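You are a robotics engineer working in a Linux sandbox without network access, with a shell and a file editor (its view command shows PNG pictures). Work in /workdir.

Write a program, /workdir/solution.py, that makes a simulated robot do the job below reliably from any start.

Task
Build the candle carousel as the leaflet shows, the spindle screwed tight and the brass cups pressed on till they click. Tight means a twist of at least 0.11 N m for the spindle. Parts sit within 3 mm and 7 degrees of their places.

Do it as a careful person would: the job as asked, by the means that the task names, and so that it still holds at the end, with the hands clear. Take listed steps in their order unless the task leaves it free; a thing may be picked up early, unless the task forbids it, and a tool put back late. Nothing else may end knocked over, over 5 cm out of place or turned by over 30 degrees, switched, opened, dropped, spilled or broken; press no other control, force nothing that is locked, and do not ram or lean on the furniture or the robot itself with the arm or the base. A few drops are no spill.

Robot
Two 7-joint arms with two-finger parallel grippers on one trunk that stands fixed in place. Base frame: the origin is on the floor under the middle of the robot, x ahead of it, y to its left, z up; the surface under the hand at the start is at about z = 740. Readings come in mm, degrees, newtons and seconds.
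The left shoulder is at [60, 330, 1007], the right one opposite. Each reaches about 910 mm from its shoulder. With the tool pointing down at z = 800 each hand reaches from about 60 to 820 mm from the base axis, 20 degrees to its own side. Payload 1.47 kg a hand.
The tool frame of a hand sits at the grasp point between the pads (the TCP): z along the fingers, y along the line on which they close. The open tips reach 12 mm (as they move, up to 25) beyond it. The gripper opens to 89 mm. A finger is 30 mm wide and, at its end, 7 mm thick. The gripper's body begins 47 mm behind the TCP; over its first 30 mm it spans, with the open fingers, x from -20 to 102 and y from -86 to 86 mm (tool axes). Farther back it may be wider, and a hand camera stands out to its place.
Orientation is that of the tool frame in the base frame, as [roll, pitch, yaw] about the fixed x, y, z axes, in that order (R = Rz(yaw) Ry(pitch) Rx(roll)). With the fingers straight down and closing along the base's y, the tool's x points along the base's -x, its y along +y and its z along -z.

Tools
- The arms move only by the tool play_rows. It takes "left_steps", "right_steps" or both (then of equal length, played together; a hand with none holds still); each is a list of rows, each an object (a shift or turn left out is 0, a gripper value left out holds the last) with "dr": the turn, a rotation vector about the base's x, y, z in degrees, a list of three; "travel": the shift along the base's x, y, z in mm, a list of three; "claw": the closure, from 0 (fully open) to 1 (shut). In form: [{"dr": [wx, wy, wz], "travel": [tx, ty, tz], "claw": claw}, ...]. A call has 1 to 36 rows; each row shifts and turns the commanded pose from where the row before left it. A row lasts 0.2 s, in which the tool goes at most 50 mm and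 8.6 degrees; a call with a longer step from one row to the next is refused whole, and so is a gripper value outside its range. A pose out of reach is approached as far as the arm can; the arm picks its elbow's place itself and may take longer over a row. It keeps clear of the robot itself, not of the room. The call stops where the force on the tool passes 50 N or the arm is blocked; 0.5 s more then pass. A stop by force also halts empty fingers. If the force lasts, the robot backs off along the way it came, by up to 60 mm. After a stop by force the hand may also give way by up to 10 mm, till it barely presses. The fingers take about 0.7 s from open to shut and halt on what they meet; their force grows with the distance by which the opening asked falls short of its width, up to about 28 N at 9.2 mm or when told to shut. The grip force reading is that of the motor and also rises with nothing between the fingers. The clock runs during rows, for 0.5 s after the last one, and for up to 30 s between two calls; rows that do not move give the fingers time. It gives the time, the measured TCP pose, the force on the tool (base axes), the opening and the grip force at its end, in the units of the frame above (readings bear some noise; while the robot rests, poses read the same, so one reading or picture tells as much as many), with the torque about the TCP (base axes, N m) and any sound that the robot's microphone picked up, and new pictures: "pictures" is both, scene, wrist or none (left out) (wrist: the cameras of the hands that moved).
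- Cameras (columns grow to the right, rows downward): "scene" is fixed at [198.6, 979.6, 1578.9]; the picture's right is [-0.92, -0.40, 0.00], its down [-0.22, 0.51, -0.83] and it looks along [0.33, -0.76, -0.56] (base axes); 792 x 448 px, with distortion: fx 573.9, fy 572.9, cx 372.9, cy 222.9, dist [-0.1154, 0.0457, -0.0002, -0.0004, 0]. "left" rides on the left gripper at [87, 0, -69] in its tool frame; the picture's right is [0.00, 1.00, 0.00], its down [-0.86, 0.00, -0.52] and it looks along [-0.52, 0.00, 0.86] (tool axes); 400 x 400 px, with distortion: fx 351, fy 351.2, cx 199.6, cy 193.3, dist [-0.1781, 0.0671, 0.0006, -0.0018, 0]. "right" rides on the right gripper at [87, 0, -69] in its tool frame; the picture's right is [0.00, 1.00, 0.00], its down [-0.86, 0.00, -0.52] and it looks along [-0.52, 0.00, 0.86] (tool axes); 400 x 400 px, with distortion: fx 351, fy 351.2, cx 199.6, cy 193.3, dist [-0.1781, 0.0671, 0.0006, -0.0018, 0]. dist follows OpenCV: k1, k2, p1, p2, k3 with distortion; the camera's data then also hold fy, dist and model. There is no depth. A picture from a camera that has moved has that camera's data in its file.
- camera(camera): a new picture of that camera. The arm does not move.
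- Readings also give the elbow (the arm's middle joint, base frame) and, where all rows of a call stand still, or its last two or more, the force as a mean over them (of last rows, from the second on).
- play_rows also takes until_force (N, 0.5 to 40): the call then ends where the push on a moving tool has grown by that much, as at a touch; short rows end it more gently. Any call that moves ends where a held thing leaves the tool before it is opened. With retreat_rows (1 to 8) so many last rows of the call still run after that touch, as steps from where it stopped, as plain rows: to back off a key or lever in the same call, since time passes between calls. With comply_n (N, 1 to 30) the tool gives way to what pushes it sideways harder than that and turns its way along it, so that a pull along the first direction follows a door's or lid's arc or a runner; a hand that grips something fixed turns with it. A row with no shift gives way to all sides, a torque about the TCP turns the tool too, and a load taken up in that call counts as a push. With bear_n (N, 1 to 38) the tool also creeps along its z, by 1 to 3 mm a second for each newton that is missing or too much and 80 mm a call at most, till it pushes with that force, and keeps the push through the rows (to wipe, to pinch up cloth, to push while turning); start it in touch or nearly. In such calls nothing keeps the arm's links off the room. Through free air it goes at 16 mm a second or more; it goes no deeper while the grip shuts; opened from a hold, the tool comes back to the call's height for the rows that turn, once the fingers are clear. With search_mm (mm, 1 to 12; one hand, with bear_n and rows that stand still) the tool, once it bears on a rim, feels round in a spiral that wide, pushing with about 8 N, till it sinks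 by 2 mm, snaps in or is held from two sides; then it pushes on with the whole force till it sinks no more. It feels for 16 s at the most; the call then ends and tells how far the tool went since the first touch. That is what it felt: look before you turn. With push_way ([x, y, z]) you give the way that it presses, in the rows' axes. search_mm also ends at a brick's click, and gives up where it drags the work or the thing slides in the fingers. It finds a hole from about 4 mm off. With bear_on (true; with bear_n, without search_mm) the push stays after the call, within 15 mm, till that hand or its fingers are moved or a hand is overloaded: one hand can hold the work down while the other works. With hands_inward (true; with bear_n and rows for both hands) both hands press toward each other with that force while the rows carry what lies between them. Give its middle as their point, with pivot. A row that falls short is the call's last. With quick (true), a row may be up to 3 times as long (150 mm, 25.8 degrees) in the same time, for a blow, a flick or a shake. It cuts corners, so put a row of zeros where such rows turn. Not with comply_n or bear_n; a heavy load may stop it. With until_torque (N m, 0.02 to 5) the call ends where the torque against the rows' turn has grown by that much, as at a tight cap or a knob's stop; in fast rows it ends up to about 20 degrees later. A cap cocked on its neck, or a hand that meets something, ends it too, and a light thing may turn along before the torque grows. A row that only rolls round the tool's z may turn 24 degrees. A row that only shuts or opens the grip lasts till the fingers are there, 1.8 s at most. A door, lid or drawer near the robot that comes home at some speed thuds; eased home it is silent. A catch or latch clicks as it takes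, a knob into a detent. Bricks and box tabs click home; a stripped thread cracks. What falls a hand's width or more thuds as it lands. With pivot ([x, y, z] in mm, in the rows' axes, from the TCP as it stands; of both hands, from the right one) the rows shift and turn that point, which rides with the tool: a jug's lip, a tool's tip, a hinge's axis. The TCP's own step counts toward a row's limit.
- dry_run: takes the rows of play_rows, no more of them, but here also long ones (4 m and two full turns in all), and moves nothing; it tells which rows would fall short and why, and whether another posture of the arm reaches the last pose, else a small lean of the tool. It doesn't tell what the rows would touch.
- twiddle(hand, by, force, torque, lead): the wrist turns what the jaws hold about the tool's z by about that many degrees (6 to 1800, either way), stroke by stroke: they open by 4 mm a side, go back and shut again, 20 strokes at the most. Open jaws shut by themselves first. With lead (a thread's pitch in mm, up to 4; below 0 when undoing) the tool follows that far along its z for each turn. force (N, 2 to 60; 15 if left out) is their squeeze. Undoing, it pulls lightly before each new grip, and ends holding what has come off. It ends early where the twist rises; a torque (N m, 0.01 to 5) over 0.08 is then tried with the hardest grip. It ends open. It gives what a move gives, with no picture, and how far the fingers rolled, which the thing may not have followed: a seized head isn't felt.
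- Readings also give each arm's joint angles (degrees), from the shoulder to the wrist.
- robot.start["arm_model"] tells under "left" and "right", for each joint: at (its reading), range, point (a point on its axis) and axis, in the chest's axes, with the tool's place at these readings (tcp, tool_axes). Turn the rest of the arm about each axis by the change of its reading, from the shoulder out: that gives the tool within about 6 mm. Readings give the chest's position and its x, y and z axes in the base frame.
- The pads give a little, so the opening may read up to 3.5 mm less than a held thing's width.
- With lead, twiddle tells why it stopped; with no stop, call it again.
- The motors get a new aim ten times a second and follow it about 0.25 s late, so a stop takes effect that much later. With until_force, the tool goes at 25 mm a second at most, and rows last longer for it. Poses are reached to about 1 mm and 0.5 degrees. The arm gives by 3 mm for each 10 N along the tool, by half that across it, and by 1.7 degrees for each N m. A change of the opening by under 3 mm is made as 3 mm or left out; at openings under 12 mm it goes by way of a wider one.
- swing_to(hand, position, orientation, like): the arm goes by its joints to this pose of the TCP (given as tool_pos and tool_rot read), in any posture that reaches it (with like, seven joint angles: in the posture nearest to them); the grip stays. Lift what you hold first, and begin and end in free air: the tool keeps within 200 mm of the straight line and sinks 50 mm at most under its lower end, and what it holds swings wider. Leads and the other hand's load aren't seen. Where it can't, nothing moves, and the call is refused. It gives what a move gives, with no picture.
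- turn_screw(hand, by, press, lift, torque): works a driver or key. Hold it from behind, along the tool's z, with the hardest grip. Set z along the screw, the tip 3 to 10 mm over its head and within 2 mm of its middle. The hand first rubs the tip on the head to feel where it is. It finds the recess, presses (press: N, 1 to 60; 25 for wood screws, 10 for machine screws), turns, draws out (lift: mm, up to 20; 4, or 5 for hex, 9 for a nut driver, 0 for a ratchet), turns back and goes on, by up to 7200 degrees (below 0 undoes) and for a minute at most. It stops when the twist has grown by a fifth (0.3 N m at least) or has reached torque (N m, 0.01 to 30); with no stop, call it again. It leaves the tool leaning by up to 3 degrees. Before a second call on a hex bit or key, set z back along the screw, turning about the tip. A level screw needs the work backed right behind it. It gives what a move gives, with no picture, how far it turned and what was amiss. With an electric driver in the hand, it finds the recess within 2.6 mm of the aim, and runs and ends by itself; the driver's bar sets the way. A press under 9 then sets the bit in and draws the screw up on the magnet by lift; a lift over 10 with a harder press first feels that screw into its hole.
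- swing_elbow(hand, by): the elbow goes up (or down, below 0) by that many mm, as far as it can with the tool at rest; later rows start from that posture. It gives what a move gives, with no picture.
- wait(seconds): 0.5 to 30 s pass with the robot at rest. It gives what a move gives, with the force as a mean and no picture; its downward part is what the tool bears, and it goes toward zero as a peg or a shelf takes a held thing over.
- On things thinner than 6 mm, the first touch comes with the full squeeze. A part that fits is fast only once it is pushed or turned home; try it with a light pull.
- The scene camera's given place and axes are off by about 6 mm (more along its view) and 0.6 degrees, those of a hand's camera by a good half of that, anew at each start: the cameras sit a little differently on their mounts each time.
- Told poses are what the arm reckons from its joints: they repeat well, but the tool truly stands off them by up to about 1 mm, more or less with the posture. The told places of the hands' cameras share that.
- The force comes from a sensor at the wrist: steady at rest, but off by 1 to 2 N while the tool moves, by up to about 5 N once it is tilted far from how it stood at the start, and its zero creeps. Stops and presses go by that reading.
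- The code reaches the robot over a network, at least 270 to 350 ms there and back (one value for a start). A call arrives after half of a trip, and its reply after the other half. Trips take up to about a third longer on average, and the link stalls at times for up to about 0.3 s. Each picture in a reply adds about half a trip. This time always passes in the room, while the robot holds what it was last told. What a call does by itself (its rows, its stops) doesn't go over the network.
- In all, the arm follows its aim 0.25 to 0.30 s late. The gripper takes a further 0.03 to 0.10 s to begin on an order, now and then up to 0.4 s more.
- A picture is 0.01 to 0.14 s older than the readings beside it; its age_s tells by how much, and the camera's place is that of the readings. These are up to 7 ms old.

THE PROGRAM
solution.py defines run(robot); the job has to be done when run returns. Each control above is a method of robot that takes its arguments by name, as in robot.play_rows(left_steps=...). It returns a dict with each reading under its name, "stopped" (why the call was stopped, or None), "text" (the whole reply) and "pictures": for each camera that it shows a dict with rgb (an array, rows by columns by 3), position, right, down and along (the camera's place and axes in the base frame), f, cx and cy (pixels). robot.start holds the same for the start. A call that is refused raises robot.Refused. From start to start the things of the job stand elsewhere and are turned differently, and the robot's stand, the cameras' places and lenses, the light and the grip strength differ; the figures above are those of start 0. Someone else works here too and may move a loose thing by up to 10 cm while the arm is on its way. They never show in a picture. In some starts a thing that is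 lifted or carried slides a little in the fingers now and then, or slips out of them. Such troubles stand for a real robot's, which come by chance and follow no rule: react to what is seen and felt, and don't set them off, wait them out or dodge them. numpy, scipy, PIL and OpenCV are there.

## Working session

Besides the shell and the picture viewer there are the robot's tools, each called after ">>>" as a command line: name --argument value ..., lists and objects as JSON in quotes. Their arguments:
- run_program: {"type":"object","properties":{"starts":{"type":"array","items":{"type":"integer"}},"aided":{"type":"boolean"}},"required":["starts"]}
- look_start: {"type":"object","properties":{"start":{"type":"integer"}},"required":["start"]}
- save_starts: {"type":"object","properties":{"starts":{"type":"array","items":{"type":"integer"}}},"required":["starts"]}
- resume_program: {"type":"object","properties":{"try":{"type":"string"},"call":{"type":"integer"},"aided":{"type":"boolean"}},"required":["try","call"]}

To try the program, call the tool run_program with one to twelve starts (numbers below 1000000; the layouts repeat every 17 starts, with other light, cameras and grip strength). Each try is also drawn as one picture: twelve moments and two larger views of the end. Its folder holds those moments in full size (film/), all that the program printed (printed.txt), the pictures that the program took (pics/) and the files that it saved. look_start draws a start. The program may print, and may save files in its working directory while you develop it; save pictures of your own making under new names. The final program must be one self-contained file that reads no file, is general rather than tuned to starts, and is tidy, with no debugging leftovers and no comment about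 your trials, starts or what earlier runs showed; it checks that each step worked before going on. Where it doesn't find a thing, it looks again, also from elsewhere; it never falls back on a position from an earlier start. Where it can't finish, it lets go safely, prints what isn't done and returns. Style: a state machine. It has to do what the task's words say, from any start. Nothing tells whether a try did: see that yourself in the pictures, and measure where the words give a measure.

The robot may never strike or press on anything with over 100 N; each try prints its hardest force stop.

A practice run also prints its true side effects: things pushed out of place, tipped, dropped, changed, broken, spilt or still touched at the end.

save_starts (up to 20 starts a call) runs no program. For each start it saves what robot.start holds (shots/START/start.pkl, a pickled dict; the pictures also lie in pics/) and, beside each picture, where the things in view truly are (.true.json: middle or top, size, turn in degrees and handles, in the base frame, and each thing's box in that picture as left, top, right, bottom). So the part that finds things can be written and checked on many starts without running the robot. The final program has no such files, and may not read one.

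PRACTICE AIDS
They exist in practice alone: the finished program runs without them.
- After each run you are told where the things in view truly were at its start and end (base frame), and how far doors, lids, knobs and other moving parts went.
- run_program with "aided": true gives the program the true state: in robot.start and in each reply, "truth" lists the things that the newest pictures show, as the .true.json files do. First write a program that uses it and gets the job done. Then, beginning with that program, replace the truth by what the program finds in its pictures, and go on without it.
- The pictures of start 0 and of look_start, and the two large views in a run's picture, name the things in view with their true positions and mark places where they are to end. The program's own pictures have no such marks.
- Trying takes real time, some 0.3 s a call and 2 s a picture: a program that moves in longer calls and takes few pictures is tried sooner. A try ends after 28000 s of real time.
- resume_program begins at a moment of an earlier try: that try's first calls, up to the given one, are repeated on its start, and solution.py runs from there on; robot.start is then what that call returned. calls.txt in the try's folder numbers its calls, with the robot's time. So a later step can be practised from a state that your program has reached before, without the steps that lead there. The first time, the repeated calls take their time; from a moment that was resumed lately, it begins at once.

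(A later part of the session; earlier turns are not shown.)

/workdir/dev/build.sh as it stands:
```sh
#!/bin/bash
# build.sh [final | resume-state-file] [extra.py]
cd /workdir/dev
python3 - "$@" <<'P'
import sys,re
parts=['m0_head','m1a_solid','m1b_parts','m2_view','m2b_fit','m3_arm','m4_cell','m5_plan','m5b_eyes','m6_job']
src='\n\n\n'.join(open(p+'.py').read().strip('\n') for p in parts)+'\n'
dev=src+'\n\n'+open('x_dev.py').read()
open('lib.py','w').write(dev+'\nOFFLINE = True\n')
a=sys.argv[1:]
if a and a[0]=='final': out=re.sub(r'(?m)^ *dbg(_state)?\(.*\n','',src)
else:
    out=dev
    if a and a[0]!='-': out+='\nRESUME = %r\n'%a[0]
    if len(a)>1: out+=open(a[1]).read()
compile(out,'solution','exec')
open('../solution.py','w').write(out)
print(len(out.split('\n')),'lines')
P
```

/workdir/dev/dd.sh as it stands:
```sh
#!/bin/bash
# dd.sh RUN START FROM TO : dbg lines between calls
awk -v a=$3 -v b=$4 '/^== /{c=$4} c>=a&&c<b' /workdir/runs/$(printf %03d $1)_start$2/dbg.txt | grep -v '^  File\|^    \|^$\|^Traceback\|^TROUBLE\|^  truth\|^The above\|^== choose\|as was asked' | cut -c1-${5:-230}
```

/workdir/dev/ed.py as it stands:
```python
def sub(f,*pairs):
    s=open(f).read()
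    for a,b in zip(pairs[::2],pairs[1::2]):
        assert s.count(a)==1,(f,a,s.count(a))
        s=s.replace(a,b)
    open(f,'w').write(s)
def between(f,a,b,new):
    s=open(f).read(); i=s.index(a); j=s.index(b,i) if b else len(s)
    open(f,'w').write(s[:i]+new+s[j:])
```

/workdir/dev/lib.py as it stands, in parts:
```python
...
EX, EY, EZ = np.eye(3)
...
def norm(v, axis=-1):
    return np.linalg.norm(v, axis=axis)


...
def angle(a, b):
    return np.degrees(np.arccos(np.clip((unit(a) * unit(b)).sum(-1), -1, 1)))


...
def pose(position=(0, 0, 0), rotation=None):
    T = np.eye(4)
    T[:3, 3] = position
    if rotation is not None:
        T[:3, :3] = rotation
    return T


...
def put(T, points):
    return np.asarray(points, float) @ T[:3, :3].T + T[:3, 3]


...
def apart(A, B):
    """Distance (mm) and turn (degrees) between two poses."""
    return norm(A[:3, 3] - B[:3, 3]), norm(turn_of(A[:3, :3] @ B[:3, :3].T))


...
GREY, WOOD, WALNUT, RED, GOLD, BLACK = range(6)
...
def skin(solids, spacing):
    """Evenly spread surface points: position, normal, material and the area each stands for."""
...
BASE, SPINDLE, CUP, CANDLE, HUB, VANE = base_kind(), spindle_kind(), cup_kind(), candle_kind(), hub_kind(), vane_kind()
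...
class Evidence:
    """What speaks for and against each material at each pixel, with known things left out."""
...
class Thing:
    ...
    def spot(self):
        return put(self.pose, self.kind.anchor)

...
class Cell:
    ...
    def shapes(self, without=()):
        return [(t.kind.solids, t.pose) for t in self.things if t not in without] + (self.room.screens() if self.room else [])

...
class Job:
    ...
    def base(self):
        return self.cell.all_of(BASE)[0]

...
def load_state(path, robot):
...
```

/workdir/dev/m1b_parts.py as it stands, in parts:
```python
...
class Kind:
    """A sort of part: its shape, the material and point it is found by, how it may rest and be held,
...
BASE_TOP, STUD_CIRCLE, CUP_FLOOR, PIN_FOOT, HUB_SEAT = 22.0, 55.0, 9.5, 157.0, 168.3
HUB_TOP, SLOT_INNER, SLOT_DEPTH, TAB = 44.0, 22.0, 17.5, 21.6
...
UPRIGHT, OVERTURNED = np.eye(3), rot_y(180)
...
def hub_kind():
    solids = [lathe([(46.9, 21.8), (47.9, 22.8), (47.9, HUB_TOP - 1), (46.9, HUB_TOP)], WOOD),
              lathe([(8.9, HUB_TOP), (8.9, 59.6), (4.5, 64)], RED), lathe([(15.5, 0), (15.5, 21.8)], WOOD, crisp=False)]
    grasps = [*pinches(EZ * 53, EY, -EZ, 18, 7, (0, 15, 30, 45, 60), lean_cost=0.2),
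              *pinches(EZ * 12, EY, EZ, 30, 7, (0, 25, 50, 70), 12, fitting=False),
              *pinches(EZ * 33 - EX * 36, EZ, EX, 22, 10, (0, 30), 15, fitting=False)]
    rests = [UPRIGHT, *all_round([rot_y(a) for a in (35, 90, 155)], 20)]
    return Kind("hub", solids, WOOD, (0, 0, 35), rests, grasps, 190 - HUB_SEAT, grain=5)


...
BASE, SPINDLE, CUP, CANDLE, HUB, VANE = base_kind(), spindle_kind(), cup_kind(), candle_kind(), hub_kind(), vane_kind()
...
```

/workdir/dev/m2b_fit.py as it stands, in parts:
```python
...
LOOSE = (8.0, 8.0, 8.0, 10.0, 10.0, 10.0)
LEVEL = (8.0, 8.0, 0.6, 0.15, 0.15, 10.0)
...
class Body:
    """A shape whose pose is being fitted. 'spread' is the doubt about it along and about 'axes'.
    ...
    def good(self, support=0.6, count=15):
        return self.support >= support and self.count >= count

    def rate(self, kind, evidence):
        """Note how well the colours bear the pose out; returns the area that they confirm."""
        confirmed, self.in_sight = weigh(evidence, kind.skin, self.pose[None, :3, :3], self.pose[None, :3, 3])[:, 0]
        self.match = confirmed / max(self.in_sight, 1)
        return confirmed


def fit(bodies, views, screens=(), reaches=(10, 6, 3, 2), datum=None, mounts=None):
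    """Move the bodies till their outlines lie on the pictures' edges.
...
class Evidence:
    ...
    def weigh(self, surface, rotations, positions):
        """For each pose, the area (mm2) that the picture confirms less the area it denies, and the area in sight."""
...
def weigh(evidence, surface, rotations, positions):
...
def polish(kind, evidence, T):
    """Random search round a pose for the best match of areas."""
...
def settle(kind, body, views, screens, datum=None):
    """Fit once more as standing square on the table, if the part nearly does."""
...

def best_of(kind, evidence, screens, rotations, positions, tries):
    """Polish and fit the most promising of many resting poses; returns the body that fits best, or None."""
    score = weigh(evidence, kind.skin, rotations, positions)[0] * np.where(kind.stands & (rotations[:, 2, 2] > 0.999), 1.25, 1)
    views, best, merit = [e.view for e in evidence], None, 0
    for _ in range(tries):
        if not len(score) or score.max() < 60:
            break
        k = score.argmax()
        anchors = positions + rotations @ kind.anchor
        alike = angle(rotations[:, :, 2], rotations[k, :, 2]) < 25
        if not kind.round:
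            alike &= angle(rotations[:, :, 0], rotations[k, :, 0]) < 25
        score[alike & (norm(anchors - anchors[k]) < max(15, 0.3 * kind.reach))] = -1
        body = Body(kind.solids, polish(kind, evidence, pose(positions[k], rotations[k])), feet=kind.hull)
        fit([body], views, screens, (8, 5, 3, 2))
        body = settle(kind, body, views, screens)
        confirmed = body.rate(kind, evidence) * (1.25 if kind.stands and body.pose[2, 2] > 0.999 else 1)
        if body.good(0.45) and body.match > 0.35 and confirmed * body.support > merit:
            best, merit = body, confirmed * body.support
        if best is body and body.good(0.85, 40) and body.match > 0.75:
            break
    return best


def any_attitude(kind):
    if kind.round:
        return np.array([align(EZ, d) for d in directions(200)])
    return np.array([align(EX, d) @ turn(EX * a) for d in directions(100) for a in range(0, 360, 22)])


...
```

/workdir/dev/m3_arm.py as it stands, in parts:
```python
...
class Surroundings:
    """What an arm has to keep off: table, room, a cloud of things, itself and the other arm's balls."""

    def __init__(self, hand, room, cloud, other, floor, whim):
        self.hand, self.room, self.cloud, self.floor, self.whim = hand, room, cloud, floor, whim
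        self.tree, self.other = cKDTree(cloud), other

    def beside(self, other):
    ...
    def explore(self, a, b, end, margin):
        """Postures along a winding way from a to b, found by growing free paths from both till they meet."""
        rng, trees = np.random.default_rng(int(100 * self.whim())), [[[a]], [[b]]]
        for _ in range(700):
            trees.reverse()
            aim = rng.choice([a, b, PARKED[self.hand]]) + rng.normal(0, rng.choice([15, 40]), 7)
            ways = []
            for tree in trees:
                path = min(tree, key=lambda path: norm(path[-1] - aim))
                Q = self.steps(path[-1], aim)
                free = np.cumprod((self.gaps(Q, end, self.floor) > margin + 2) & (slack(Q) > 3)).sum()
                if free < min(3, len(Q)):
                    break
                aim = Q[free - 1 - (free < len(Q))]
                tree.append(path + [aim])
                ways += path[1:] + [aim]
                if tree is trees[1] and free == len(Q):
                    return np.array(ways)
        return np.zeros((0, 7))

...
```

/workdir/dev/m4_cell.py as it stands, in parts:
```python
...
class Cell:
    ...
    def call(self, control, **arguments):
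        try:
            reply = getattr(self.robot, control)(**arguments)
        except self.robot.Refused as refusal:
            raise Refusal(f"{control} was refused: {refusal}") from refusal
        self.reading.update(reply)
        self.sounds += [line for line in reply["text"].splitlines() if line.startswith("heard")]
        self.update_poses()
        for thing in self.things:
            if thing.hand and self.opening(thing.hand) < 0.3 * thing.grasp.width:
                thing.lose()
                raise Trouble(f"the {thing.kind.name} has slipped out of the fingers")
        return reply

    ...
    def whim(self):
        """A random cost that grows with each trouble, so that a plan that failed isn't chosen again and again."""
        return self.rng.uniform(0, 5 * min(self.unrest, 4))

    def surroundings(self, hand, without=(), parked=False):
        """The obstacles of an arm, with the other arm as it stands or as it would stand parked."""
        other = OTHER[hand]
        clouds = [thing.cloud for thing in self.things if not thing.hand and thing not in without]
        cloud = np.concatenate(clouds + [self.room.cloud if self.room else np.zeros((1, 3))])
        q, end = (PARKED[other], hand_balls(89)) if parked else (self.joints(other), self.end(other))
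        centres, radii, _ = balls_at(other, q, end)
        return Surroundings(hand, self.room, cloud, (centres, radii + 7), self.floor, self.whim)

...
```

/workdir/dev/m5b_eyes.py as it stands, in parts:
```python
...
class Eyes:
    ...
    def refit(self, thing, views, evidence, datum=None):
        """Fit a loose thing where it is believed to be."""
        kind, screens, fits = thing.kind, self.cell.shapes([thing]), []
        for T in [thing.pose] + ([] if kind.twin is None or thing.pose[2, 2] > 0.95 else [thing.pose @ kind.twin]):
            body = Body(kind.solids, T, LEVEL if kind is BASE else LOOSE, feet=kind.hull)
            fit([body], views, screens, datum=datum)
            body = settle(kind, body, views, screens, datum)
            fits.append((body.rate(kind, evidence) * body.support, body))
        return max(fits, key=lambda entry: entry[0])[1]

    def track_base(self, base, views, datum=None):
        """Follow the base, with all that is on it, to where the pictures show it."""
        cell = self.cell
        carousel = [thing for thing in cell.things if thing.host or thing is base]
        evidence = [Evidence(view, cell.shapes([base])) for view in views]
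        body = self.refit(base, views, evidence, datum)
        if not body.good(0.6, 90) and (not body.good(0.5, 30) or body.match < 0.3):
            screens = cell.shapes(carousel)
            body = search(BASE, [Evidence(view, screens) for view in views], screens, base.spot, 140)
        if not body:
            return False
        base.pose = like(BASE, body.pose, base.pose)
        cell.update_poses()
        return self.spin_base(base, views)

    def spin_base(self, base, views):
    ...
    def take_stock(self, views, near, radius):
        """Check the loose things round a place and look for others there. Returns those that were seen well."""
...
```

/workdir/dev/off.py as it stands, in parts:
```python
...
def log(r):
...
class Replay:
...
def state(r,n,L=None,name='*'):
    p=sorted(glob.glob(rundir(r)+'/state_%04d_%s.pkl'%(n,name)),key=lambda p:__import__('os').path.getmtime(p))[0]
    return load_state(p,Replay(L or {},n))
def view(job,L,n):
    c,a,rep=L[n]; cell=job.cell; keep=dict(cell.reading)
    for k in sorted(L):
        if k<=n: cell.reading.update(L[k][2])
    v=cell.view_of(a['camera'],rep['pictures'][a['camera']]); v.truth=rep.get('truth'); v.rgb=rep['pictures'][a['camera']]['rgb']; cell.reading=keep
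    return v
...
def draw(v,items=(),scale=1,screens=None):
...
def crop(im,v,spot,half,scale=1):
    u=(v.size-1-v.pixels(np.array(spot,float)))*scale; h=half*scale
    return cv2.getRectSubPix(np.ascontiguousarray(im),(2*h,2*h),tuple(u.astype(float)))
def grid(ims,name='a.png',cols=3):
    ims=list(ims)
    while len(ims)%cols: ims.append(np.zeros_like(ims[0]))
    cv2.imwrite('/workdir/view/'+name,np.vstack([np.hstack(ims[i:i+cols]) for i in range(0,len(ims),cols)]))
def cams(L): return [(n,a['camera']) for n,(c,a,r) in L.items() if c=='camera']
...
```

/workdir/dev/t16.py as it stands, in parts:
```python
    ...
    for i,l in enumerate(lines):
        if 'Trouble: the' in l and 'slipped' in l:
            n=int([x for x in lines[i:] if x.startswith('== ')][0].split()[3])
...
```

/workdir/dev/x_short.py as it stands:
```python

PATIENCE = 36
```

```bash
cd /workdir/dev; cat > e.py <<'E'
from ed import *
sub('m3_arm.py','''        rng, trees = np.random.default_rng(int(100 * self.whim())), [[[a]], [[b]]]''','''        rng, trees = self.rng, [[[a]], [[b]]]''',
'''    def __init__(self, hand, room, cloud, other, floor, whim):
        self.hand, self.room, self.cloud, self.floor, self.whim = hand, room, cloud, floor, whim
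        self.tree, self.other = cKDTree(cloud), other
''','''    def __init__(self, cell, hand, cloud, other):
        self.room, self.floor, self.whim, self.rng = cell.room, cell.floor, cell.whim, cell.rng
        self.hand, self.cloud, self.tree, self.other = hand, cloud, cKDTree(cloud), other
''')
sub('m4_cell.py','Surroundings(hand, self.room, cloud, (centres, radii + 7), self.floor, self.whim)','Surroundings(self, hand, cloud, (centres, radii + 7))')
E
python3 e.py; ./build.sh - x_short.py; python3 sm.py 24 | grep -v "no camera gets" | sed 's/Trouble: the //g; s/ has slipped out of the fingers/ SLIP/g' | cut -c1-170; grep -h "aloft" ../runs/024*/dbg.txt | sort | uniq -c | sort -rn | head -20
```

```text
2580 lines
##### 024_start50 call,t,real,cpu ('1059', '2222', '2955', '423')
 spindle:L88 P95 (r g59 c44.0) b H107 !!spindle SLIP!! R I110 
 spindle:L127 P134 (r g63 c45.4) b H145 b A167 !!spindle SLIP!! R I175 
 cup:L299 P304 (l g5 c8.48) b A317 ... M342 t1.38 <snap> 
 vane:L780 P788 (r g0 c19.0) b A801 .. M820 t14.7  S-0.92 
 vane:L891 P899 (r g83 c31.8) b H909 b A931 <thud> !!vane SLIP!! R I937 CS944 
 vane:L955 P960 (l g421 c41.4) b H969 !!vane SLIP!! R I972 CS977 
 vane:L983 P988 (l g421 c44.7) b H998 b A1018 .... M1046 t-0.48 I1053
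##### 024_start51 call,t,real,cpu ('1123', '2401', '3210', '469')
 base:L50 P55 (l g3 c56.9) b I73 
 spindle:L78 P83 (l g29 c41.6) b H93 b A118 <thud> !!spindle SLIP!! R I125 
 cup:L287 P296 (l g7 c13.2) b A311 .. M329 t1.08 <snap> search_carousel342 survey351 
 candle:L416 P424 (l g5 c6.59) b A436 ... M463 t-1.02 
 candle:L515 P523 (l g9 c11.9) b A537 ..... !!candle doesn't come to rest over its seat!! R I570 b A584 .. M599 t-0.40 
 vane:L722 P727 (r g28 c25.1) b H737 b A759 <thud> !!vane SLIP!! R I765 
 vane:L770 search_carousel775 survey781 
 vane:L993 P1000 (r g0 c20.1) b A1013 .. M1030 t14.1  S-1.96 
##### 024_start52 call,t,real,cpu ('1117', '2279', '3100', '422')
 spindle:L81 P85 (l g0 c28.1) b H95 b A118 !!spindle SLIP!! R I125 
 cup:L249 P253 (l g5 c8.56) b A265 ... M287 t1.37 <snap> 
 cup:L296 P302 (l g5 c9.86) b A315 ... M343 t1.41 <snap> 
 hub:L547 P562 (l g0 c1.88) b A579 ... M598 t-0.02 
 vane:L734 P741 (r g203 c42.9) b H750 b A774 ..... M812 t14.4  S-2.30 
 vane:L886 P890 (r g30 c28.5) b H899 b A924 <thud, thud> !!vane SLIP!! R I930 
 vane:L935 search_carousel940 survey947 
##### 024_start53 call,t,real,cpu ('994', '2000', '2660', '345')
 spindle:L76 P80 (r g15 c35.0) b H92 b A115 !!spindle SLIP!! R I122 
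 candle:L373 P385 (l g5 c7.82) b A399 .... M427 t-0.71 
 vane:L551 P558 (r g28 c26.6) b H567 b A585 <thud> !!vane SLIP!! R I591 
 vane:L598 search_carousel604 survey610 
 vane:L629 P635 (l g204 c66.0) b H645 rf rf b A666 .. M686 t-0.72 
 vane:L730 P737 (r g57 c43.4) b H747 b A769 .. M787 t14.6  S-1.18 
 vane:L794 P801 (r g28 c25.6) b H811 b A835 ... M858 t-1.02 
 vane:L864 P871 (r g187 c60.8) b H883 b A905 .. M923 t1.59 
##### 024_start54 call,t,real,cpu ('998', '2105', '2839', '386')
 cup:L227 P238 (l g5 c9.56) b A249 ... M273 t3.27 <snap> 
 candle:L423 P429 (l g5 c7.95) b A442 !!candle SLIP!! R I449 
 vane:L541 P549 (r g28 c26.7) b H559 b A580 .. M597 t14.7  S-1.41 
 vane:L604 P613 (l g13 c36.3) b H622 b A643 .. M659 t15.0  S-1.29 
 vane:L666 P673 (r g267 c72.6) b H685 b A706 .. M726 t-0.59 
 vane:L732 P738 (r g13 c48.5) b H747 b A780 <thud> !!vane SLIP!! R I785 
 vane:L920 P928 (r g60 c64.6) b H939 b A964 .. M984 t-0.37 I991
##### 024_start55 call,t,real,cpu ('1445', '3061', '3873', '562')
 spindle:L77 P81 (l g0 c26.6) b H89 b A110 !!spindle SLIP!! R I118 
 cup:L365 P370 (l g10 c63.3) b A390 .. M409 t1.69 <snap> 
 vane:L684 P691 (r g210 c64.0) b H704 b A726 <thud> !!vane SLIP!! R I732 
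 vane:L738 search_carousel746 survey752 
 vane:L772 P776 (r g29 c28.6) b H786 b A811 .. M832 t14.4  S-3.06 CS839 
 vane:L969 P975 (r g83 c30.2) b H983 b A1002 .. M1018 t-0.99 search_carousel1024 survey1033 
 vane:L1054 search_carousel1059 survey1067 search_carousel1087 survey1095 search_carousel1116 survey1124 search_carousel1145 survey1152 search_carousel1174 survey1182 sea
 vane:L1233 search_carousel1242 survey1251 search_carousel1271 survey1279 search_carousel1301 survey1309 search_carousel1330 survey1337 search_carousel1358 survey1366 sea
##### 024_start56 call,t,real,cpu ('1113', '2324', '3020', '428')
 cup:L230 P238 (l g2 c17.8) b A253 !!cup SLIP!! R I262 
 vane:L549 P558 (l g64 c31.1) !!vane SLIP!! R I573 
 vane:L578 P584 (r g699 c111.5) b H596 PD596 
 vane:L674 P682 (l g64 c31.6) b H690 !!vane SLIP!! R I704 
 vane:L714 survey718 
 vane:L740 P746 (r g654 c109.8) b H755 PD755 
 vane:L817 P824 (r g0 c22.7) b A834 <thud> !!vane SLIP!! R I840 
 vane:L846 search_carousel850 survey856 
 vane:L1035 P1042 (r g29 c31.2) b H1050 b A1078 .. M1095 t14.8  S-1.34 I1103 CS1109
##### 024_start57 call,t,real,cpu ('1128', '2733', '3788', '860')
 spindle:L73 P77 (l g0 c20.9) b H88 b A108 !!spindle SLIP!! R I115 
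 cup:L289 P298 (l g5 c11.1) !!left hand shut to 0 mm on a width of 23 mm!! R I310 
 vane:L537 P544 (r g28 c25.4) b H555 b A578 <thud, thud, thud> !!vane SLIP!! R !!left hand falls short of its aim!! R I588 
 vane:L597 search_carousel608 survey617 
 vane:L740 P748 (r g609 c102.2) b H758 PD758 
 vane:L828 P833 (r g54 c34.6) b H844 b A866 ... M891 t-0.63 
 vane:L981 P988 (r g627 c103.3) b H998 PD998 
##### 024_start58 call,t,real,cpu ('1135', '2504', '3405', '590')
 candle:L320 P331 (l g5 c8.29) b A344 .... M369 t-0.87 
 hub:L463 P468 (r g0 c1.46) b A481 <thud> !!hub SLIP!! R I488 
 hub:L494 search_carousel498 survey505 
 hub:L528 P532 tug532 {541 play_rows stopped in row 1 (right hand): the held thing left the tool; the commanded pose is now t} 
 hub:L544 P550 tug550 {557 play_rows stopped in row 1 (right hand): the held thing left the tool; the commanded pose is now t} 
 hub:L560 P565 tug565 {574 play_rows stopped in row 2 (right hand): the held thing left the tool; the commanded pose is now t} 
 vane:L749 P756 (r g606 c110.6) !!right hand shut to 13 mm on a width of 21.7 mm!! R I767 
 vane:L775 P783 (r g14 c49.6) b H793 b A812 ... M838 t-1.08 
 vane:L906 P912 (r g28 c28.1) b H920 b A939 <thud> !!vane SLIP!! R I945 CS952 
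 vane:L961 search_carousel969 survey979 
 vane:L1056 P1063 (r g83 c59.1) b H1073 b A1092 .. M1112 t13.4  S-1.97 I1121 CS1127
##### 024_start59 call,t,real,cpu ('1047', '2045', '2782', '361')
 spindle:L74 P80 (l g1 c26.6) b H90 b A110 ... M135 t5.32 CS142 screw_in149 tighten170 tws 0.01 (0.33 0.28) I187 
 candle:L405 P412 (l g5 c8.53) b A424 ..... M462 t-1.57 
 candle:L468 P474 (l g3 c9.54) b A487 <thud> !!candle SLIP!! R I494 
 vane:L653 P659 (r g0 c21.1) b A670 ... M694 t-0.82 
 vane:L747 P753 (r g10 c27.2) b H763 b A785 <thud, thud, thud> !!vane SLIP!! R I790 
 vane:L795 search_carousel801 survey811 
 vane:L832 P838 (l g209 c53.6) b H850 b A881 .. M898 t-0.36 
 vane:L967 P976 (r g29 c29.7) b H986 b A1013 .. M1032 t16.1  S-1.92 I1040
##### 024_start60 call,t,real,cpu ('1025', '2230', '3001', '458')
 cup:L268 P275 (r g5 c11.6) !!right hand shut to 0 mm on a width of 23 mm!! R I285 
 candle:L344 P353 (l g5 c6.67) b A367 ... M395 t-1.56 
 candle:L442 P448 (r g7 c14.3) b A461 !!candle SLIP!! R I466 
 vane:L547 P554 (l g69 c32.7) b H565 b A586 .. M598 t15.0  S-1.41 CS605 
 vane:L669 P675 (r g29 c27.3) b H684 b A705 <thud> !!vane SLIP!! R I711 
 vane:L723 P728 (r g422 c59.3) !!right hand falls short of its aim!! R I739 
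 vane:L746 P751 (r g311 c61.2) b H763 b A783 ... M800 t-1.77 
 vane:L925 P931 (r g29 c30.1) b H941 b A961 .. M979 t-1.22 I986 survey992 I1015 CS1020
##### 024_start61 call,t,real,cpu ('809', '1762', '2488', '300')
 hub:L475 P482 (r g1 c3.03) b A496 <thud> <thud, thud> !!hub SLIP!! R I503 
 hub:L509 search_carousel513 survey521 search_carousel540 survey546 search_carousel565 survey574 search_carousel593 survey601 search_carousel619 survey625 search_carousel
     23   aloft vane None
     13   aloft hub None
      1   aloft cup None
```

```bash
cd /workdir/dev; ./dd.sh 24 51 537 570 150 | grep -v "File\|\^\^\|~~" | head -30; echo; ./dd.sh 24 58 528 600 170 | grep -v "search\|refit" | head -36; echo; ./dd.sh 24 60 979 993 170 | head
```

```text
== aim call 537 t 1245 real 1796 cpu 254 candle
  held candle 0.61 69 0.66 [-2.47 -0.05 1.06] (2.69 0.95)
  host base 0.75 280 [-0.10 0.77 -0.33] (0.85 0.11) ([-0.00 0.00 -0.00] [2.82 -0.52 0.57])
  aim [-1.20 -0.35 -0.84] 6.78
  moved [0.10 -0.36 0.19]
  held candle 0.62 70 0.61 [-1.17 0.03 1.09] (1.60 5.45)
  host base 0.68 251 [-0.18 1.12 -0.46] (1.23 0.53) ([-0.00 0.00 -0.00] [2.53 -0.48 0.18])
  aim [-0.03 -0.73 -0.75] 6.28
  moved [-0.09 -0.25 -0.24]
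  held candle 0.68 64 0.63 [-0.76 -0.38 2.10] (2.26 3.09)
  host base 0.75 278 [-0.17 1.11 -0.49] (1.23 0.22) ([-0.00 0.00 -0.00] [2.58 -0.71 0.48])
  aim [-0.24 1.60 0.63] 8.96
  moved [-0.38 0.23 0.32]
  held candle 0.52 59 0.59 [-0.95 0.13 0.29] (1.00 9.69)
  host base 0.71 257 [-0.15 1.08 -0.39] (1.16 0.96) ([-0.00 0.00 -0.00] [2.43 -0.58 0.44])
  aim [0.36 -1.12 -0.92] 9.54
  moved [0.47 0.12 0.04]
  held candle 0.60 66 0.62 [-0.15 0.29 1.88] (1.91 3.91)
  host base 0.76 283 [-0.12 0.82 -0.33] (0.89 0.07) ([-0.00 0.00 -0.00] [2.47 -0.42 0.25])
  aim [-0.56 1.38 0.83] 11.4
  moved [0.18 0.64 0.52]
<run_path>.Trouble: the candle doesn't come to rest over its seat
== recover call 569 t 1292 real 1878 cpu 267 candle

== locate call 528 t 1162 real 1540 cpu 201 hub
== pick call 532 t 1178 real 1561 cpu 205 hub
== tug call 532 t 1178 real 1562 cpu 205 hub
tug right 23.0 31.3 [-90.0 0.00 0.00] [691.2 -55.8 825.3] [0.17 0.09 -0.98] [23.8 43.6 -0.56 80.9 1.34 44.4 -10.0]
  in [-0.11 -0.09 -0.41] [0.40 -0.40 -0.10]
  pinched 0.00 [0.20 -0.60 4.10]
   call 541 play_rows stopped in row 1 (right hand): the held thing left the tool; the commanded pose is now the measured one ()
  tugged [-90.3 0.49 3.58] 0.00 [0.60 -0.50 -0.20]
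== locate call 544 t 1229 real 1718 cpu 248 hub
== pick call 550 t 1242 real 1733 cpu 249 hub
== tug call 550 t 1242 real 1734 cpu 250 hub
tug right 24.7 31.2 [-77.9 -45.0 0.00] [693.6 -59.3 825.4] [0.17 0.09 -0.98] [22.8 43.7 0.24 80.7 0.67 44.5 10.0]
  in [0.49 -0.66 0.01] [0.20 -0.40 -0.10]
  pinched 0.00 [0.30 -0.60 4.60]
   call 557 play_rows stopped in row 1 (right hand): the held thing left the tool; the commanded pose is now the measured one ()
  tugged [-76.6 -44.6 3.61] 0.00 [0.30 -0.80 0.10]
== locate call 560 t 1293 real 1867 cpu 292 hub
== pick call 565 t 1301 real 1880 cpu 294 hub
== tug call 565 t 1301 real 1881 cpu 295 hub
tug right 24.9 31.2 [-77.9 -45.0 0.00] [697.9 -66.9 822.2] [0.06 0.32 -0.94] [16.2 45.8 2.73 77.9 20.0 48.4 8.00]
  in [1.01 0.16 0.09] [0.10 -0.70 -0.20]
  pinched 0.00 [0.00 -1.20 5.00]
   call 574 play_rows stopped in row 2 (right hand): the held thing left the tool; the commanded pose is now the measured one ()
  tugged [-7.19 -4.57 2.21] 0.00 [0.00 -1.20 0.90]
== locate call 576 t 1350 real 2005 cpu 336 hub
== pick call 581 t 1357 real 2017 cpu 338 hub
== tug call 581 t 1357 real 2018 cpu 338 hub
tug left 27.2 22.5 [-90.0 0.00 0.00] [710.6 -0.93 811.6] [0.20 -0.58 -0.79] [19.8 48.7 2.88 80.4 48.7 35.1 142.0]
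  in [0.03 -0.13 0.31] [0.10 0.40 -0.30]
  pinched 0.00 [-0.40 0.60 -0.10]
  tugged [-90.2 0.23 2.90] 0.00 [0.00 0.50 -0.50]
== locate call 594 t 1413 real 2174 cpu 381 hub

== mount call 979 t 2136 real 2910 cpu 439 vane
  touch True -1.22 [0.50 -0.30 1.00] [0.50 0.50 -0.10]
  host hub 0.91 130 [1.65 -1.18 0.28] (2.05 1.51) ([-1.61 1.31 0.06] [1.20 0.03 -0.46])
  seated vane 0.95 163 0.42 2900.5 [0.59 -1.10 0.77] [0.42 2.42 -2.79]
== inspect call 986 t 2146 real 2924 cpu 440 vane
== survey call 992 t 2158 real 2934 cpu 441 vane
   swing dq 9.44 [56.4 -6.00 -9.50 111.0 6.40 75.3 -94.7] [65.8 -6.22 -18.6 110.9 5.45 75.4 -94.0]
```

```bash
cd /workdir/dev; cat > t15.py <<'E'
from off import *
L=log((24,58))
job,st=state((24,58),532,name='pick'); t=job.thing
print(t.spot,t.pose[:3,2],[(x['name'],x['centre'],x['tilt']) for x in L[532][2]['truth'] if 'hub' in x['name']])
ims=[crop(draw(v,[(HUB.solids,t.pose)],2),v,t.spot,100,2) for v in job.views]
job,st=state((24,58),581,name='pick'); t=job.thing; print(t.spot,t.pose[:3,2])
ims+=[crop(draw(v,[(HUB.solids,t.pose)],2),v,t.spot,100,2) for v in job.views[:1]]
grid(ims,cols=3)
E
python3 t15.py;  ./dd.sh 24 58 594 640 170 | grep -v "search\|refit" | head -16
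```

```text
[700.35111783 -53.99994405 773.04606935] [ 0.50137718  0.21176677 -0.83891344] [('rotor hub', [699.0, -53.0, 774.0], 33)]
[706.71588878 -50.91691804 773.12662882] [ 0.51058831  0.17894544 -0.84099828]
== locate call 594 t 1413 real 2174 cpu 381 hub
== pick call 600 t 1424 real 2190 cpu 382 hub
== tug call 600 t 1424 real 2192 cpu 383 hub
tug right 18.8 18.7 [-90.0 0.00 0.00] [721.5 -63.3 819.2] [0.17 0.09 -0.98] [22.4 49.8 -1.03 71.2 2.20 48.0 -92.0]
  in [0.58 -0.48 0.03] [-0.20 -0.50 0.00]
  pinched 18.5 [-0.10 -0.90 0.20]
  tugged [-91.1 0.16 2.78] 18.5 [0.20 -0.90 -1.40]
== locate call 612 t 1476 real 2329 cpu 421 hub
== pick call 618 t 1487 real 2339 cpu 422 hub
pick right 1 6.67 [24.5 41.8 0.82 83.1 -0.70 55.1 48.0] [0.00 -0.00 -1.00]
  before 0.98 442 0.84 (0.50 0.59)
  in [0.02 0.22 -0.26] [-0.40 -0.60 -0.20]
  shut 17.5 18 27.7 [-0.40 -0.60 0.00]
  slide [0.00 0.00 0.00]
== bring call 627 t 1501 real 2349 cpu 423 hub
bring 4.16 [53.9 -6.33 -9.87 118.0 -1.26 68.2 70.0] [0.00 -0.00 -1.00]
```

View /workdir/view/a.png

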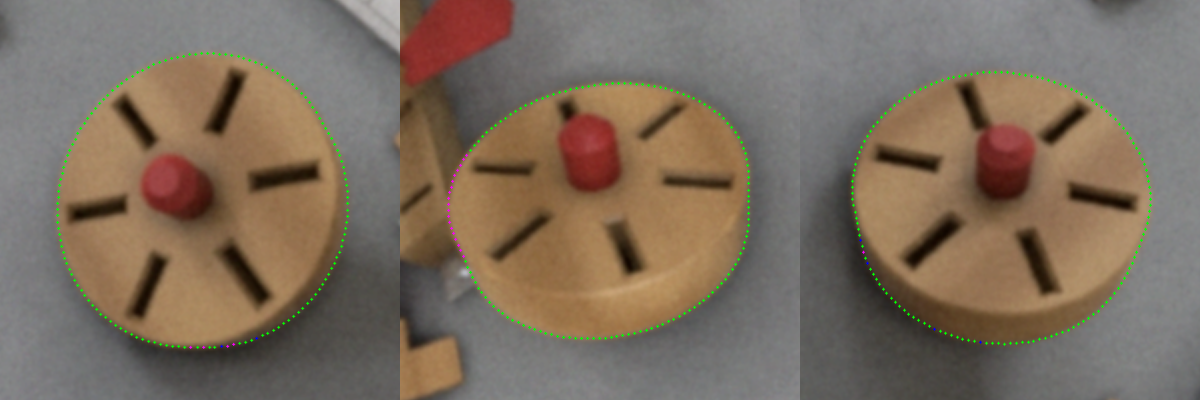

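```bash
cd /workdir/dev; cat > e.py <<'E'
from ed import *
sub('m1b_parts.py','''    return Kind("hub", solids, WOOD, (0, 0, 35), rests, grasps, 190 - HUB_SEAT, grain=5)''',
'''    twin = pose(EZ * (21.8 + HUB_TOP), OVERTURNED)
    return Kind("hub", solids, WOOD, (0, 0, 35), rests, grasps, 190 - HUB_SEAT, grain=5, twin=twin)''')
between('m2b_fit.py','def best_of(','def any_attitude','''def fit_loose(kind, T, views, evidence, screens, datum=None, reaches=(10, 6, 3, 2)):
    """Fit a loose part from a pose, and from that pose's look-alike. Returns the merit and body of the better."""
    fits = []
    for start in [T] + ([] if kind.twin is None or T[2, 2] > 0.95 else [T @ kind.twin]):
        body = Body(kind.solids, start, LEVEL if kind is BASE else LOOSE, feet=kind.hull)
        fit([body], views, screens, reaches, datum)
        body = settle(kind, body, views, screens, datum)
        fits.append((body.rate(kind, evidence) * body.support, body))
    return max(fits, key=lambda entry: entry[0])


def best_of(kind, evidence, screens, rotations, positions, tries):
    """Polish and fit the most promising of many resting poses; returns the body that fits best, or None."""

    def likelihood(axes):
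        return np.where(kind.stands & (axes[..., 2, 2] > 0.999), 1.25, 1)

    score = weigh(evidence, kind.skin, rotations, positions)[0] * likelihood(rotations)
    views, anchors, best, top = [e.view for e in evidence], positions + rotations @ kind.anchor, None, 0
    for _ in range(tries):
        if not len(score) or score.max() < 60:
            break
        k = score.argmax()
        alike = angle(rotations[:, :, 2], rotations[k, :, 2]) < 25
        if not kind.round:
            alike &= angle(rotations[:, :, 0], rotations[k, :, 0]) < 25
        score[alike & (norm(anchors - anchors[k]) < max(15, 0.3 * kind.reach))] = -1
        T = polish(kind, evidence, pose(positions[k], rotations[k]))
        merit, body = fit_loose(kind, T, views, evidence, screens, reaches=(8, 5, 3, 2))
        if body.good(0.45) and body.match > 0.35 and merit * likelihood(body.pose) > top:
            best, top = body, merit * likelihood(body.pose)
        if best is body and body.good(0.85, 40) and body.match > 0.75:
            break
    return best


''')
between('m5b_eyes.py','''        kind, screens, fits = thing.kind''','''    def track_base''','''        return fit_loose(thing.kind, thing.pose, views, evidence, self.cell.shapes([thing]), datum)[1]

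''')
sub('m2b_fit.py','LEVEL if kind is BASE else LOOSE, feet','LEVEL if kind is BASE and T[2, 2] > 0.9999 else LOOSE, feet')
E
python3 e.py; ./build.sh - x_short.py; cat > t15.py <<'E'
from off import *
for n in (532,550,565,581,600):
    job,st=state((24,58),n,name='pick'); t=job.thing; t0=time.time()
    r=job.eyes.take_stock(job.views,t.spot,60)
    print(n,[(x.kind.name,x.spot.round(),x.pose[:3,2].round(2)) for x in r],time.time()-t0)
E
python3 t15.py | grep -v "spindle\|cup\|candle"; cat ev.py
```

```text
2587 lines
  refit hub [700.4 -54.0 773.0] 0.94 201 0.79 15340.5
  search hub [733.3 -46.6 755.0] 164 ([700.4 -54.0 772.9] 0.97 207 0.82)
532 [('hub', array([700., -54., 773.]), array([ 0.5 ,  0.21, -0.84]))] 1.105482578277588
  refit hub [701.3 -53.3 773.2] 0.98 209 0.78 15626.1
  search hub [678.9 -70.9 755.0] 164 ([701.3 -53.4 773.2] 0.98 211 0.76)
550 [('hub', array([701., -53., 773.]), array([ 0.51,  0.21, -0.84]))] 0.8183491230010986
  refit hub [704.9 -52.5 773.0] 0.96 202 0.75 15176.4
  search hub [733.6 -38.8 755.0] 163 ([704.8 -52.5 773.0] 0.96 202 0.77)
565 [('hub', array([705., -53., 773.]), array([ 0.51,  0.2 , -0.84]))] 0.9062631130218506
  refit hub [706.7 -50.9 773.1] 0.96 213 0.82 15498.9
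  search hub [745.0 -46.2 755.0] 163 ([706.7 -50.9 773.1] 0.98 216 0.81)
581 [('hub', array([707., -51., 773.]), array([ 0.51,  0.18, -0.84]))] 0.7945067882537842
  refit hub [725.1 -60.6 775.1] 0.96 237 0.81 14168.3
600 [('hub', array([725., -61., 775.]), array([0., 0., 1.]))] 0.18604063987731934
# ev.py KIND : error of (held part - host) in aims of aided run 020
from off import *
import sys,io,contextlib
name=sys.argv[1]; errs=[]
NM={'candle':('beeswax','candle cup'),'cup':('candle cup','carousel base'),'vane':('rotor vane','rotor hub'),'hub':('rotor hub','spindle')}[name]
for s in (1,3,5,6,7,11,12,13,14,15,16):
    L=log((20,s)); lines=open(rundir((20,s))+'/dbg.txt').read().split('\n')
    for l in lines:
        if l.startswith('== aim') and l.endswith(name):
            n=int(l.split()[3]); job,st=state((20,s),n,L,name='aim'); cell=job.cell; thing=job.thing; host=job.seat[0]
            end=n+1
            while L[end][0]!='camera': end+=1
            pairs=[]; k=end
            while k<end+45 and k+1 in L and len(pairs)<2:
                if L[k][0]=='camera' and L[k+1][0]=='camera': pairs.append((k,k+1)); k+=1
                k+=1
            for a,b in pairs:
                for k in range(n,b+1): cell.reading.update(L[k][2])
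                if cell.opening(thing.hand)>thing.grasp.width+4: break
                cell.update_poses(); views=sorted([view(job,L,a),view(job,L,b)],key=lambda v:v.name!=thing.hand)
                try:
                    with contextlib.redirect_stdout(io.StringIO()): ok=job.eyes.measure_held(thing,views,views[0],host)
                except Trouble: ok=False
                tr=[t for v in views for t in v.truth]
                def near(nm,p): 
                    c=[np.array(t['centre']) for t in tr if t['name'].startswith(nm)]
                    return min(c,key=lambda x:norm(x-p)) if c else None
                mid=lambda t: put(t.pose,(t.kind.cloud.min(0)+t.kind.cloud.max(0))/2)
                A,B=near(NM[0],mid(thing)),near(NM[1],mid(host))
                if ok and A is not None and B is not None: errs.append(np.r_[(mid(thing)-mid(host))-(A-B),s,a])
                else: print('fail',s,a)
    del L
E=np.array(errs); E[:,2]-=np.median(E[:,2]); d=norm(E[:,:2])
print(len(E),'xy median %.2f p90 %.2f max %.2f'%(np.median(d),np.percentile(d,90),d.max()),'z p90 %.2f max %.2f'%(np.percentile(abs(E[:,2]),90),abs(E[:,2]).max())); print(E[np.argsort(-d)[:5]].round(1))
```

```bash
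cd /workdir/dev; cat > t15.py <<'E'
from off import *
job,st=state((24,58),532,name='pick'); t=job.thing; views=job.views; cell=job.cell
ev=[Evidence(v,cell.shapes([t])) for v in views]
for T in (t.pose,t.pose@HUB.twin):
    b=Body(HUB.solids,T,LOOSE,feet=HUB.hull); c0=b.rate(HUB,ev); fit([b],views,cell.shapes([t]))
    print(c0,b.rate(HUB,ev),b.match,b.support,b.count,b.pose[:3,2].round(2),put(b.pose,HUB.hull)[:,2].min(),put(T,HUB.hull)[:,2].min())
    for m in (WOOD,RED): print('  ',m,(HUB.skin[:,6]==m).sum(),[weigh([e],HUB.skin[HUB.skin[:,6]==m],b.pose[None,:3,:3],b.pose[None,:3,3])[:,0].round() for e in ev])
E
python3 t15.py
```

```text
12443.869658838552 12174.05598204914 0.7935885335360661 0.9392523364485982 201 [ 0.5   0.21 -0.84] 739.9589122106111 739.9725655945205
   1 116 [array([6533., 7863.]), array([5737., 7104.])]
   3 6 [array([-27.,  89.]), array([-73., 245.])]
11783.164776712341 11166.861201028947 0.7969785398453074 0.9702602230483272 261 [-0.5  -0.21  0.84] 739.6286820995706 738.7844075317938
   1 116 [array([5439., 6943.]), array([5274., 6516.])]
   3 6 [array([215., 278.]), array([265., 311.])]
```

```bash
cd /workdir/dev; cat > t15.py <<'E'
from off import *
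out={}
for f in sorted(glob.glob('/workdir/runs/02[24]_start*/state_*_pick.pkl')):
    job,st=load_state(f,Replay({},0)); t=job.thing; views=job.views; cell=job.cell; kind=t.kind
    if kind.twin is None or t.pose[2,2]>0.95: continue
    ev=[Evidence(v,cell.shapes([t])) for v in views]; r=[]
    for T in (t.pose,t.pose@kind.twin):
        b=Body(kind.solids,T,LOOSE,feet=kind.hull); fit([b],views,cell.shapes([t])); c=b.rate(kind,ev); r.append((c*b.support,c*b.support*b.count,b.support*b.count*b.match))
    out.setdefault(kind.name,[]).append(np.array(r[1])/np.array(r[0]))
    if kind is not VANE or out[kind.name][-1].max()>0.9: print(f[14:],kind.name,t.pose[:3,2].round(2),out[kind.name][-1].round(2))
for k,v in out.items(): v=np.array(v); print(k,len(v),np.percentile(v,[50,90,100],axis=0).round(2).tolist())
E
timeout 560 python3 t15.py
```

```text
022_start34/state_0557_pick.pkl candle [-0.66 -0.75 -0.  ] [0.91 0.82 0.77]
022_start35/state_0510_pick.pkl candle [ 1.   -0.05 -0.  ] [0.83 0.73 0.81]
022_start35/state_0528_pick.pkl candle [ 1.   -0.04  0.01] [0.83 0.72 0.78]
022_start36/state_0566_pick.pkl candle [-0.83 -0.56  0.  ] [0.91 0.84 0.89]
022_start37/state_0632_pick.pkl hub [-0.2  -0.37 -0.91] [0.5  0.49 0.54]
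022_start37/state_0657_pick.pkl hub [-0.13 -0.4  -0.91] [0.68 0.69 0.74]
022_start37/state_0677_pick.pkl hub [-0.18 -0.4  -0.9 ] [0.54 0.55 0.57]Traceback (most recent call last):
  File "/workdir/dev/t15.py", line 4, in <module>
    job,st=load_state(f,Replay({},0)); t=job.thing; views=job.views; cell=job.cell; kind=t.kind
           ~~~~~~~~~~^^^^^^^^^^^^^^^^
  File "/workdir/dev/lib.py", line 2541, in load_state
    u = _U(open(path, 'rb')); u.robot = robot; job = u.load()
                                                     ~~~~~~^^
  File "/workdir/dev/lib.py", line 2523, in persistent_load
    if p[0] == 'g': return _KINDS[p[1]].grasps[p[2]]
                           ~~~~~~~~~~~~~~~~~~~^^^^^^
IndexError: list index out of range
```

```bash
cd /workdir/dev; sed -i "s/if p\[0\] == 'g': return _KINDS\[p\[1\]\].grasps\[p\[2\]\]/if p[0] == 'g': return _KINDS[p[1]].grasps[min(p[2], len(_KINDS[p[1]].grasps) - 1)]/" x_dev.py; ./build.sh - x_short.py; timeout 570 python3 t15.py | tail -n +8
```

```text
2587 lines
022_start37/state_0701_pick.pkl hub [-0.18 -0.4  -0.9 ] [0.69 0.7  0.74]
022_start37/state_0717_pick.pkl hub [-0.08 -0.41 -0.91] [0.7  0.71 0.75]
022_start37/state_0742_pick.pkl hub [-0.22 -0.37 -0.9 ] [0.49 0.5  0.53]
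022_start37/state_0760_pick.pkl hub [-0.19 -0.39 -0.9 ] [0.49 0.5  0.56]
022_start37/state_0781_pick.pkl hub [-0.19 -0.39 -0.9 ] [0.72 0.73 0.77]
022_start39/state_0508_pick.pkl candle [-1.    0.09  0.01] [0.79 0.69 0.74]
022_start39/state_0525_pick.pkl candle [-1.    0.05 -0.  ] [0.75 0.59 0.64]
022_start46/state_0654_pick.pkl hub [ 0.01 -0.54  0.84] [0.78 0.59 0.58]
022_start47/state_0495_pick.pkl candle [ 1.    0.01 -0.  ] [0.79 0.73 0.79]
022_start47/state_0642_pick.pkl hub [-0.47  0.25  0.84] [0.96 0.68 0.59]
022_start49/state_0502_pick.pkl candle [-0.97  0.23  0.  ] [0.43 0.31 0.34]
022_start49/state_0626_pick.pkl hub [-0.42  0.01 -0.91] [0.48 0.48 0.54]
022_start49/state_0646_pick.pkl hub [-0.43  0.01 -0.9 ] [0.53 0.53 0.57]
022_start49/state_0666_pick.pkl hub [-0.43  0.01 -0.9 ] [0.52 0.53 0.59]
022_start49/state_0687_pick.pkl hub [-0.43  0.   -0.9 ] [0.53 0.54 0.59]
022_start49/state_0702_pick.pkl hub [-0.43  0.   -0.9 ] [0.52 0.53 0.56]
024_start54/state_0463_pick.pkl candle [-0.76  0.65  0.01] [0.92 0.83 0.77]
024_start58/state_0532_pick.pkl hub [ 0.5   0.21 -0.84] [0.95 1.23 1.35]
024_start58/state_0550_pick.pkl hub [ 0.51  0.21 -0.84] [0.95 1.19 1.3 ]
024_start58/state_0565_pick.pkl hub [ 0.51  0.2  -0.84] [0.96 1.21 1.32]
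024_start58/state_0581_pick.pkl hub [ 0.51  0.18 -0.84] [0.83 1.03 1.12]
candle 9 [[0.83, 0.73, 0.77], [0.91, 0.83, 0.82], [0.92, 0.84, 0.89]]
vane 120 [[0.29, 0.17, 0.17], [0.4, 0.26, 0.27], [0.79, 0.6, 0.64]]
hub 19 [[0.68, 0.59, 0.59], [0.96, 1.2, 1.31], [0.96, 1.23, 1.35]]
```

```bash
cd /workdir/dev; cat > e.py <<'E'
from ed import *
between('m2b_fit.py','def fit_loose(','def best_of','''def fit_loose(kind, T, evidence, views, screens, spread=LOOSE, datum=None, reaches=(10, 6, 3, 2)):
    """Fit a loose part from a pose, and from that pose's look-alike; returns the body that fits better."""
    bodies = []
    for start in [T] + ([] if kind.twin is None or T[2, 2] > 0.95 else [T @ kind.twin]):
        body = Body(kind.solids, start, spread, feet=kind.hull)
        fit([body], views, screens, reaches, datum)
        bodies.append(settle(kind, body, views, screens, datum))
        bodies[-1].rate(kind, evidence)
    return max(bodies, key=lambda body: body.support * body.count * body.match)


''')
sub('m2b_fit.py','''        merit, body = fit_loose(kind, T, views, evidence, screens, reaches=(8, 5, 3, 2))
        if body.good(0.45) and body.match > 0.35 and merit * likelihood(body.pose) > top:
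            best, top = body, merit * likelihood(body.pose)
''','''        body = fit_loose(kind, T, evidence, views, screens, reaches=(8, 5, 3, 2))
        merit = body.match * body.in_sight * body.support * likelihood(body.pose)
        if body.good(0.45) and body.match > 0.35 and merit > top:
            best, top = body, merit
''')
sub('m5b_eyes.py','''        return fit_loose(thing.kind, thing.pose, views, evidence, self.cell.shapes([thing]), datum)[1]
''','''        spread = LEVEL if thing.kind is BASE else LOOSE
        return fit_loose(thing.kind, thing.pose, evidence, views, self.cell.shapes([thing]), spread, datum)
''')
E
python3 e.py; ./build.sh - x_short.py; cat > t15.py <<'E'
from off import *
import io,contextlib
for n in (532,550,565,581,600):
    job,st=state((24,58),n,name='pick'); t=job.thing; t0=time.time()
    with contextlib.redirect_stdout(io.StringIO()): r=job.eyes.take_stock(job.views,t.spot,60)
    print(n,[(x.kind.name,x.spot.round(),x.pose[:3,2].round(2)) for x in r],time.time()-t0)
L=log((24,60)); job,st=state((24,60),986,L,name='inspect'); ns=[k for k,c in cams(L) if 986<k<=992]; views=[view(job,L,k) for k in ns]
cell=job.cell; base=job.base
ev=[Evidence(v,cell.shapes([base])) for v in views]; b=job.eyes.refit(base,views,ev); print(b.support,b.count,b.match,apart(b.pose,base.pose)); print(job.eyes.spin_base(base,views))
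grid([draw(v,[(t.kind.solids,t.pose) for t in cell.things]) for v in views],cols=2)
E
python3 t15.py
```

```text
2589 lines
532 [('hub', array([698., -55., 777.]), array([-0.5 , -0.21,  0.84]))] 0.8544304370880127
550 [('hub', array([699., -54., 777.]), array([-0.51, -0.21,  0.83]))] 0.8348841667175293
565 [('hub', array([702., -53., 777.]), array([-0.51, -0.19,  0.84]))] 1.0748631954193115
581 [('hub', array([704., -52., 778.]), array([-0.51, -0.18,  0.84]))] 0.8236653804779053
600 [('hub', array([725., -61., 775.]), array([0., 0., 1.]))] 0.19120264053344727
0.5748502994011976 96 0.05441551518409428 (np.float64(2.0139510037053974), np.float64(0.924819435262707))
True
```

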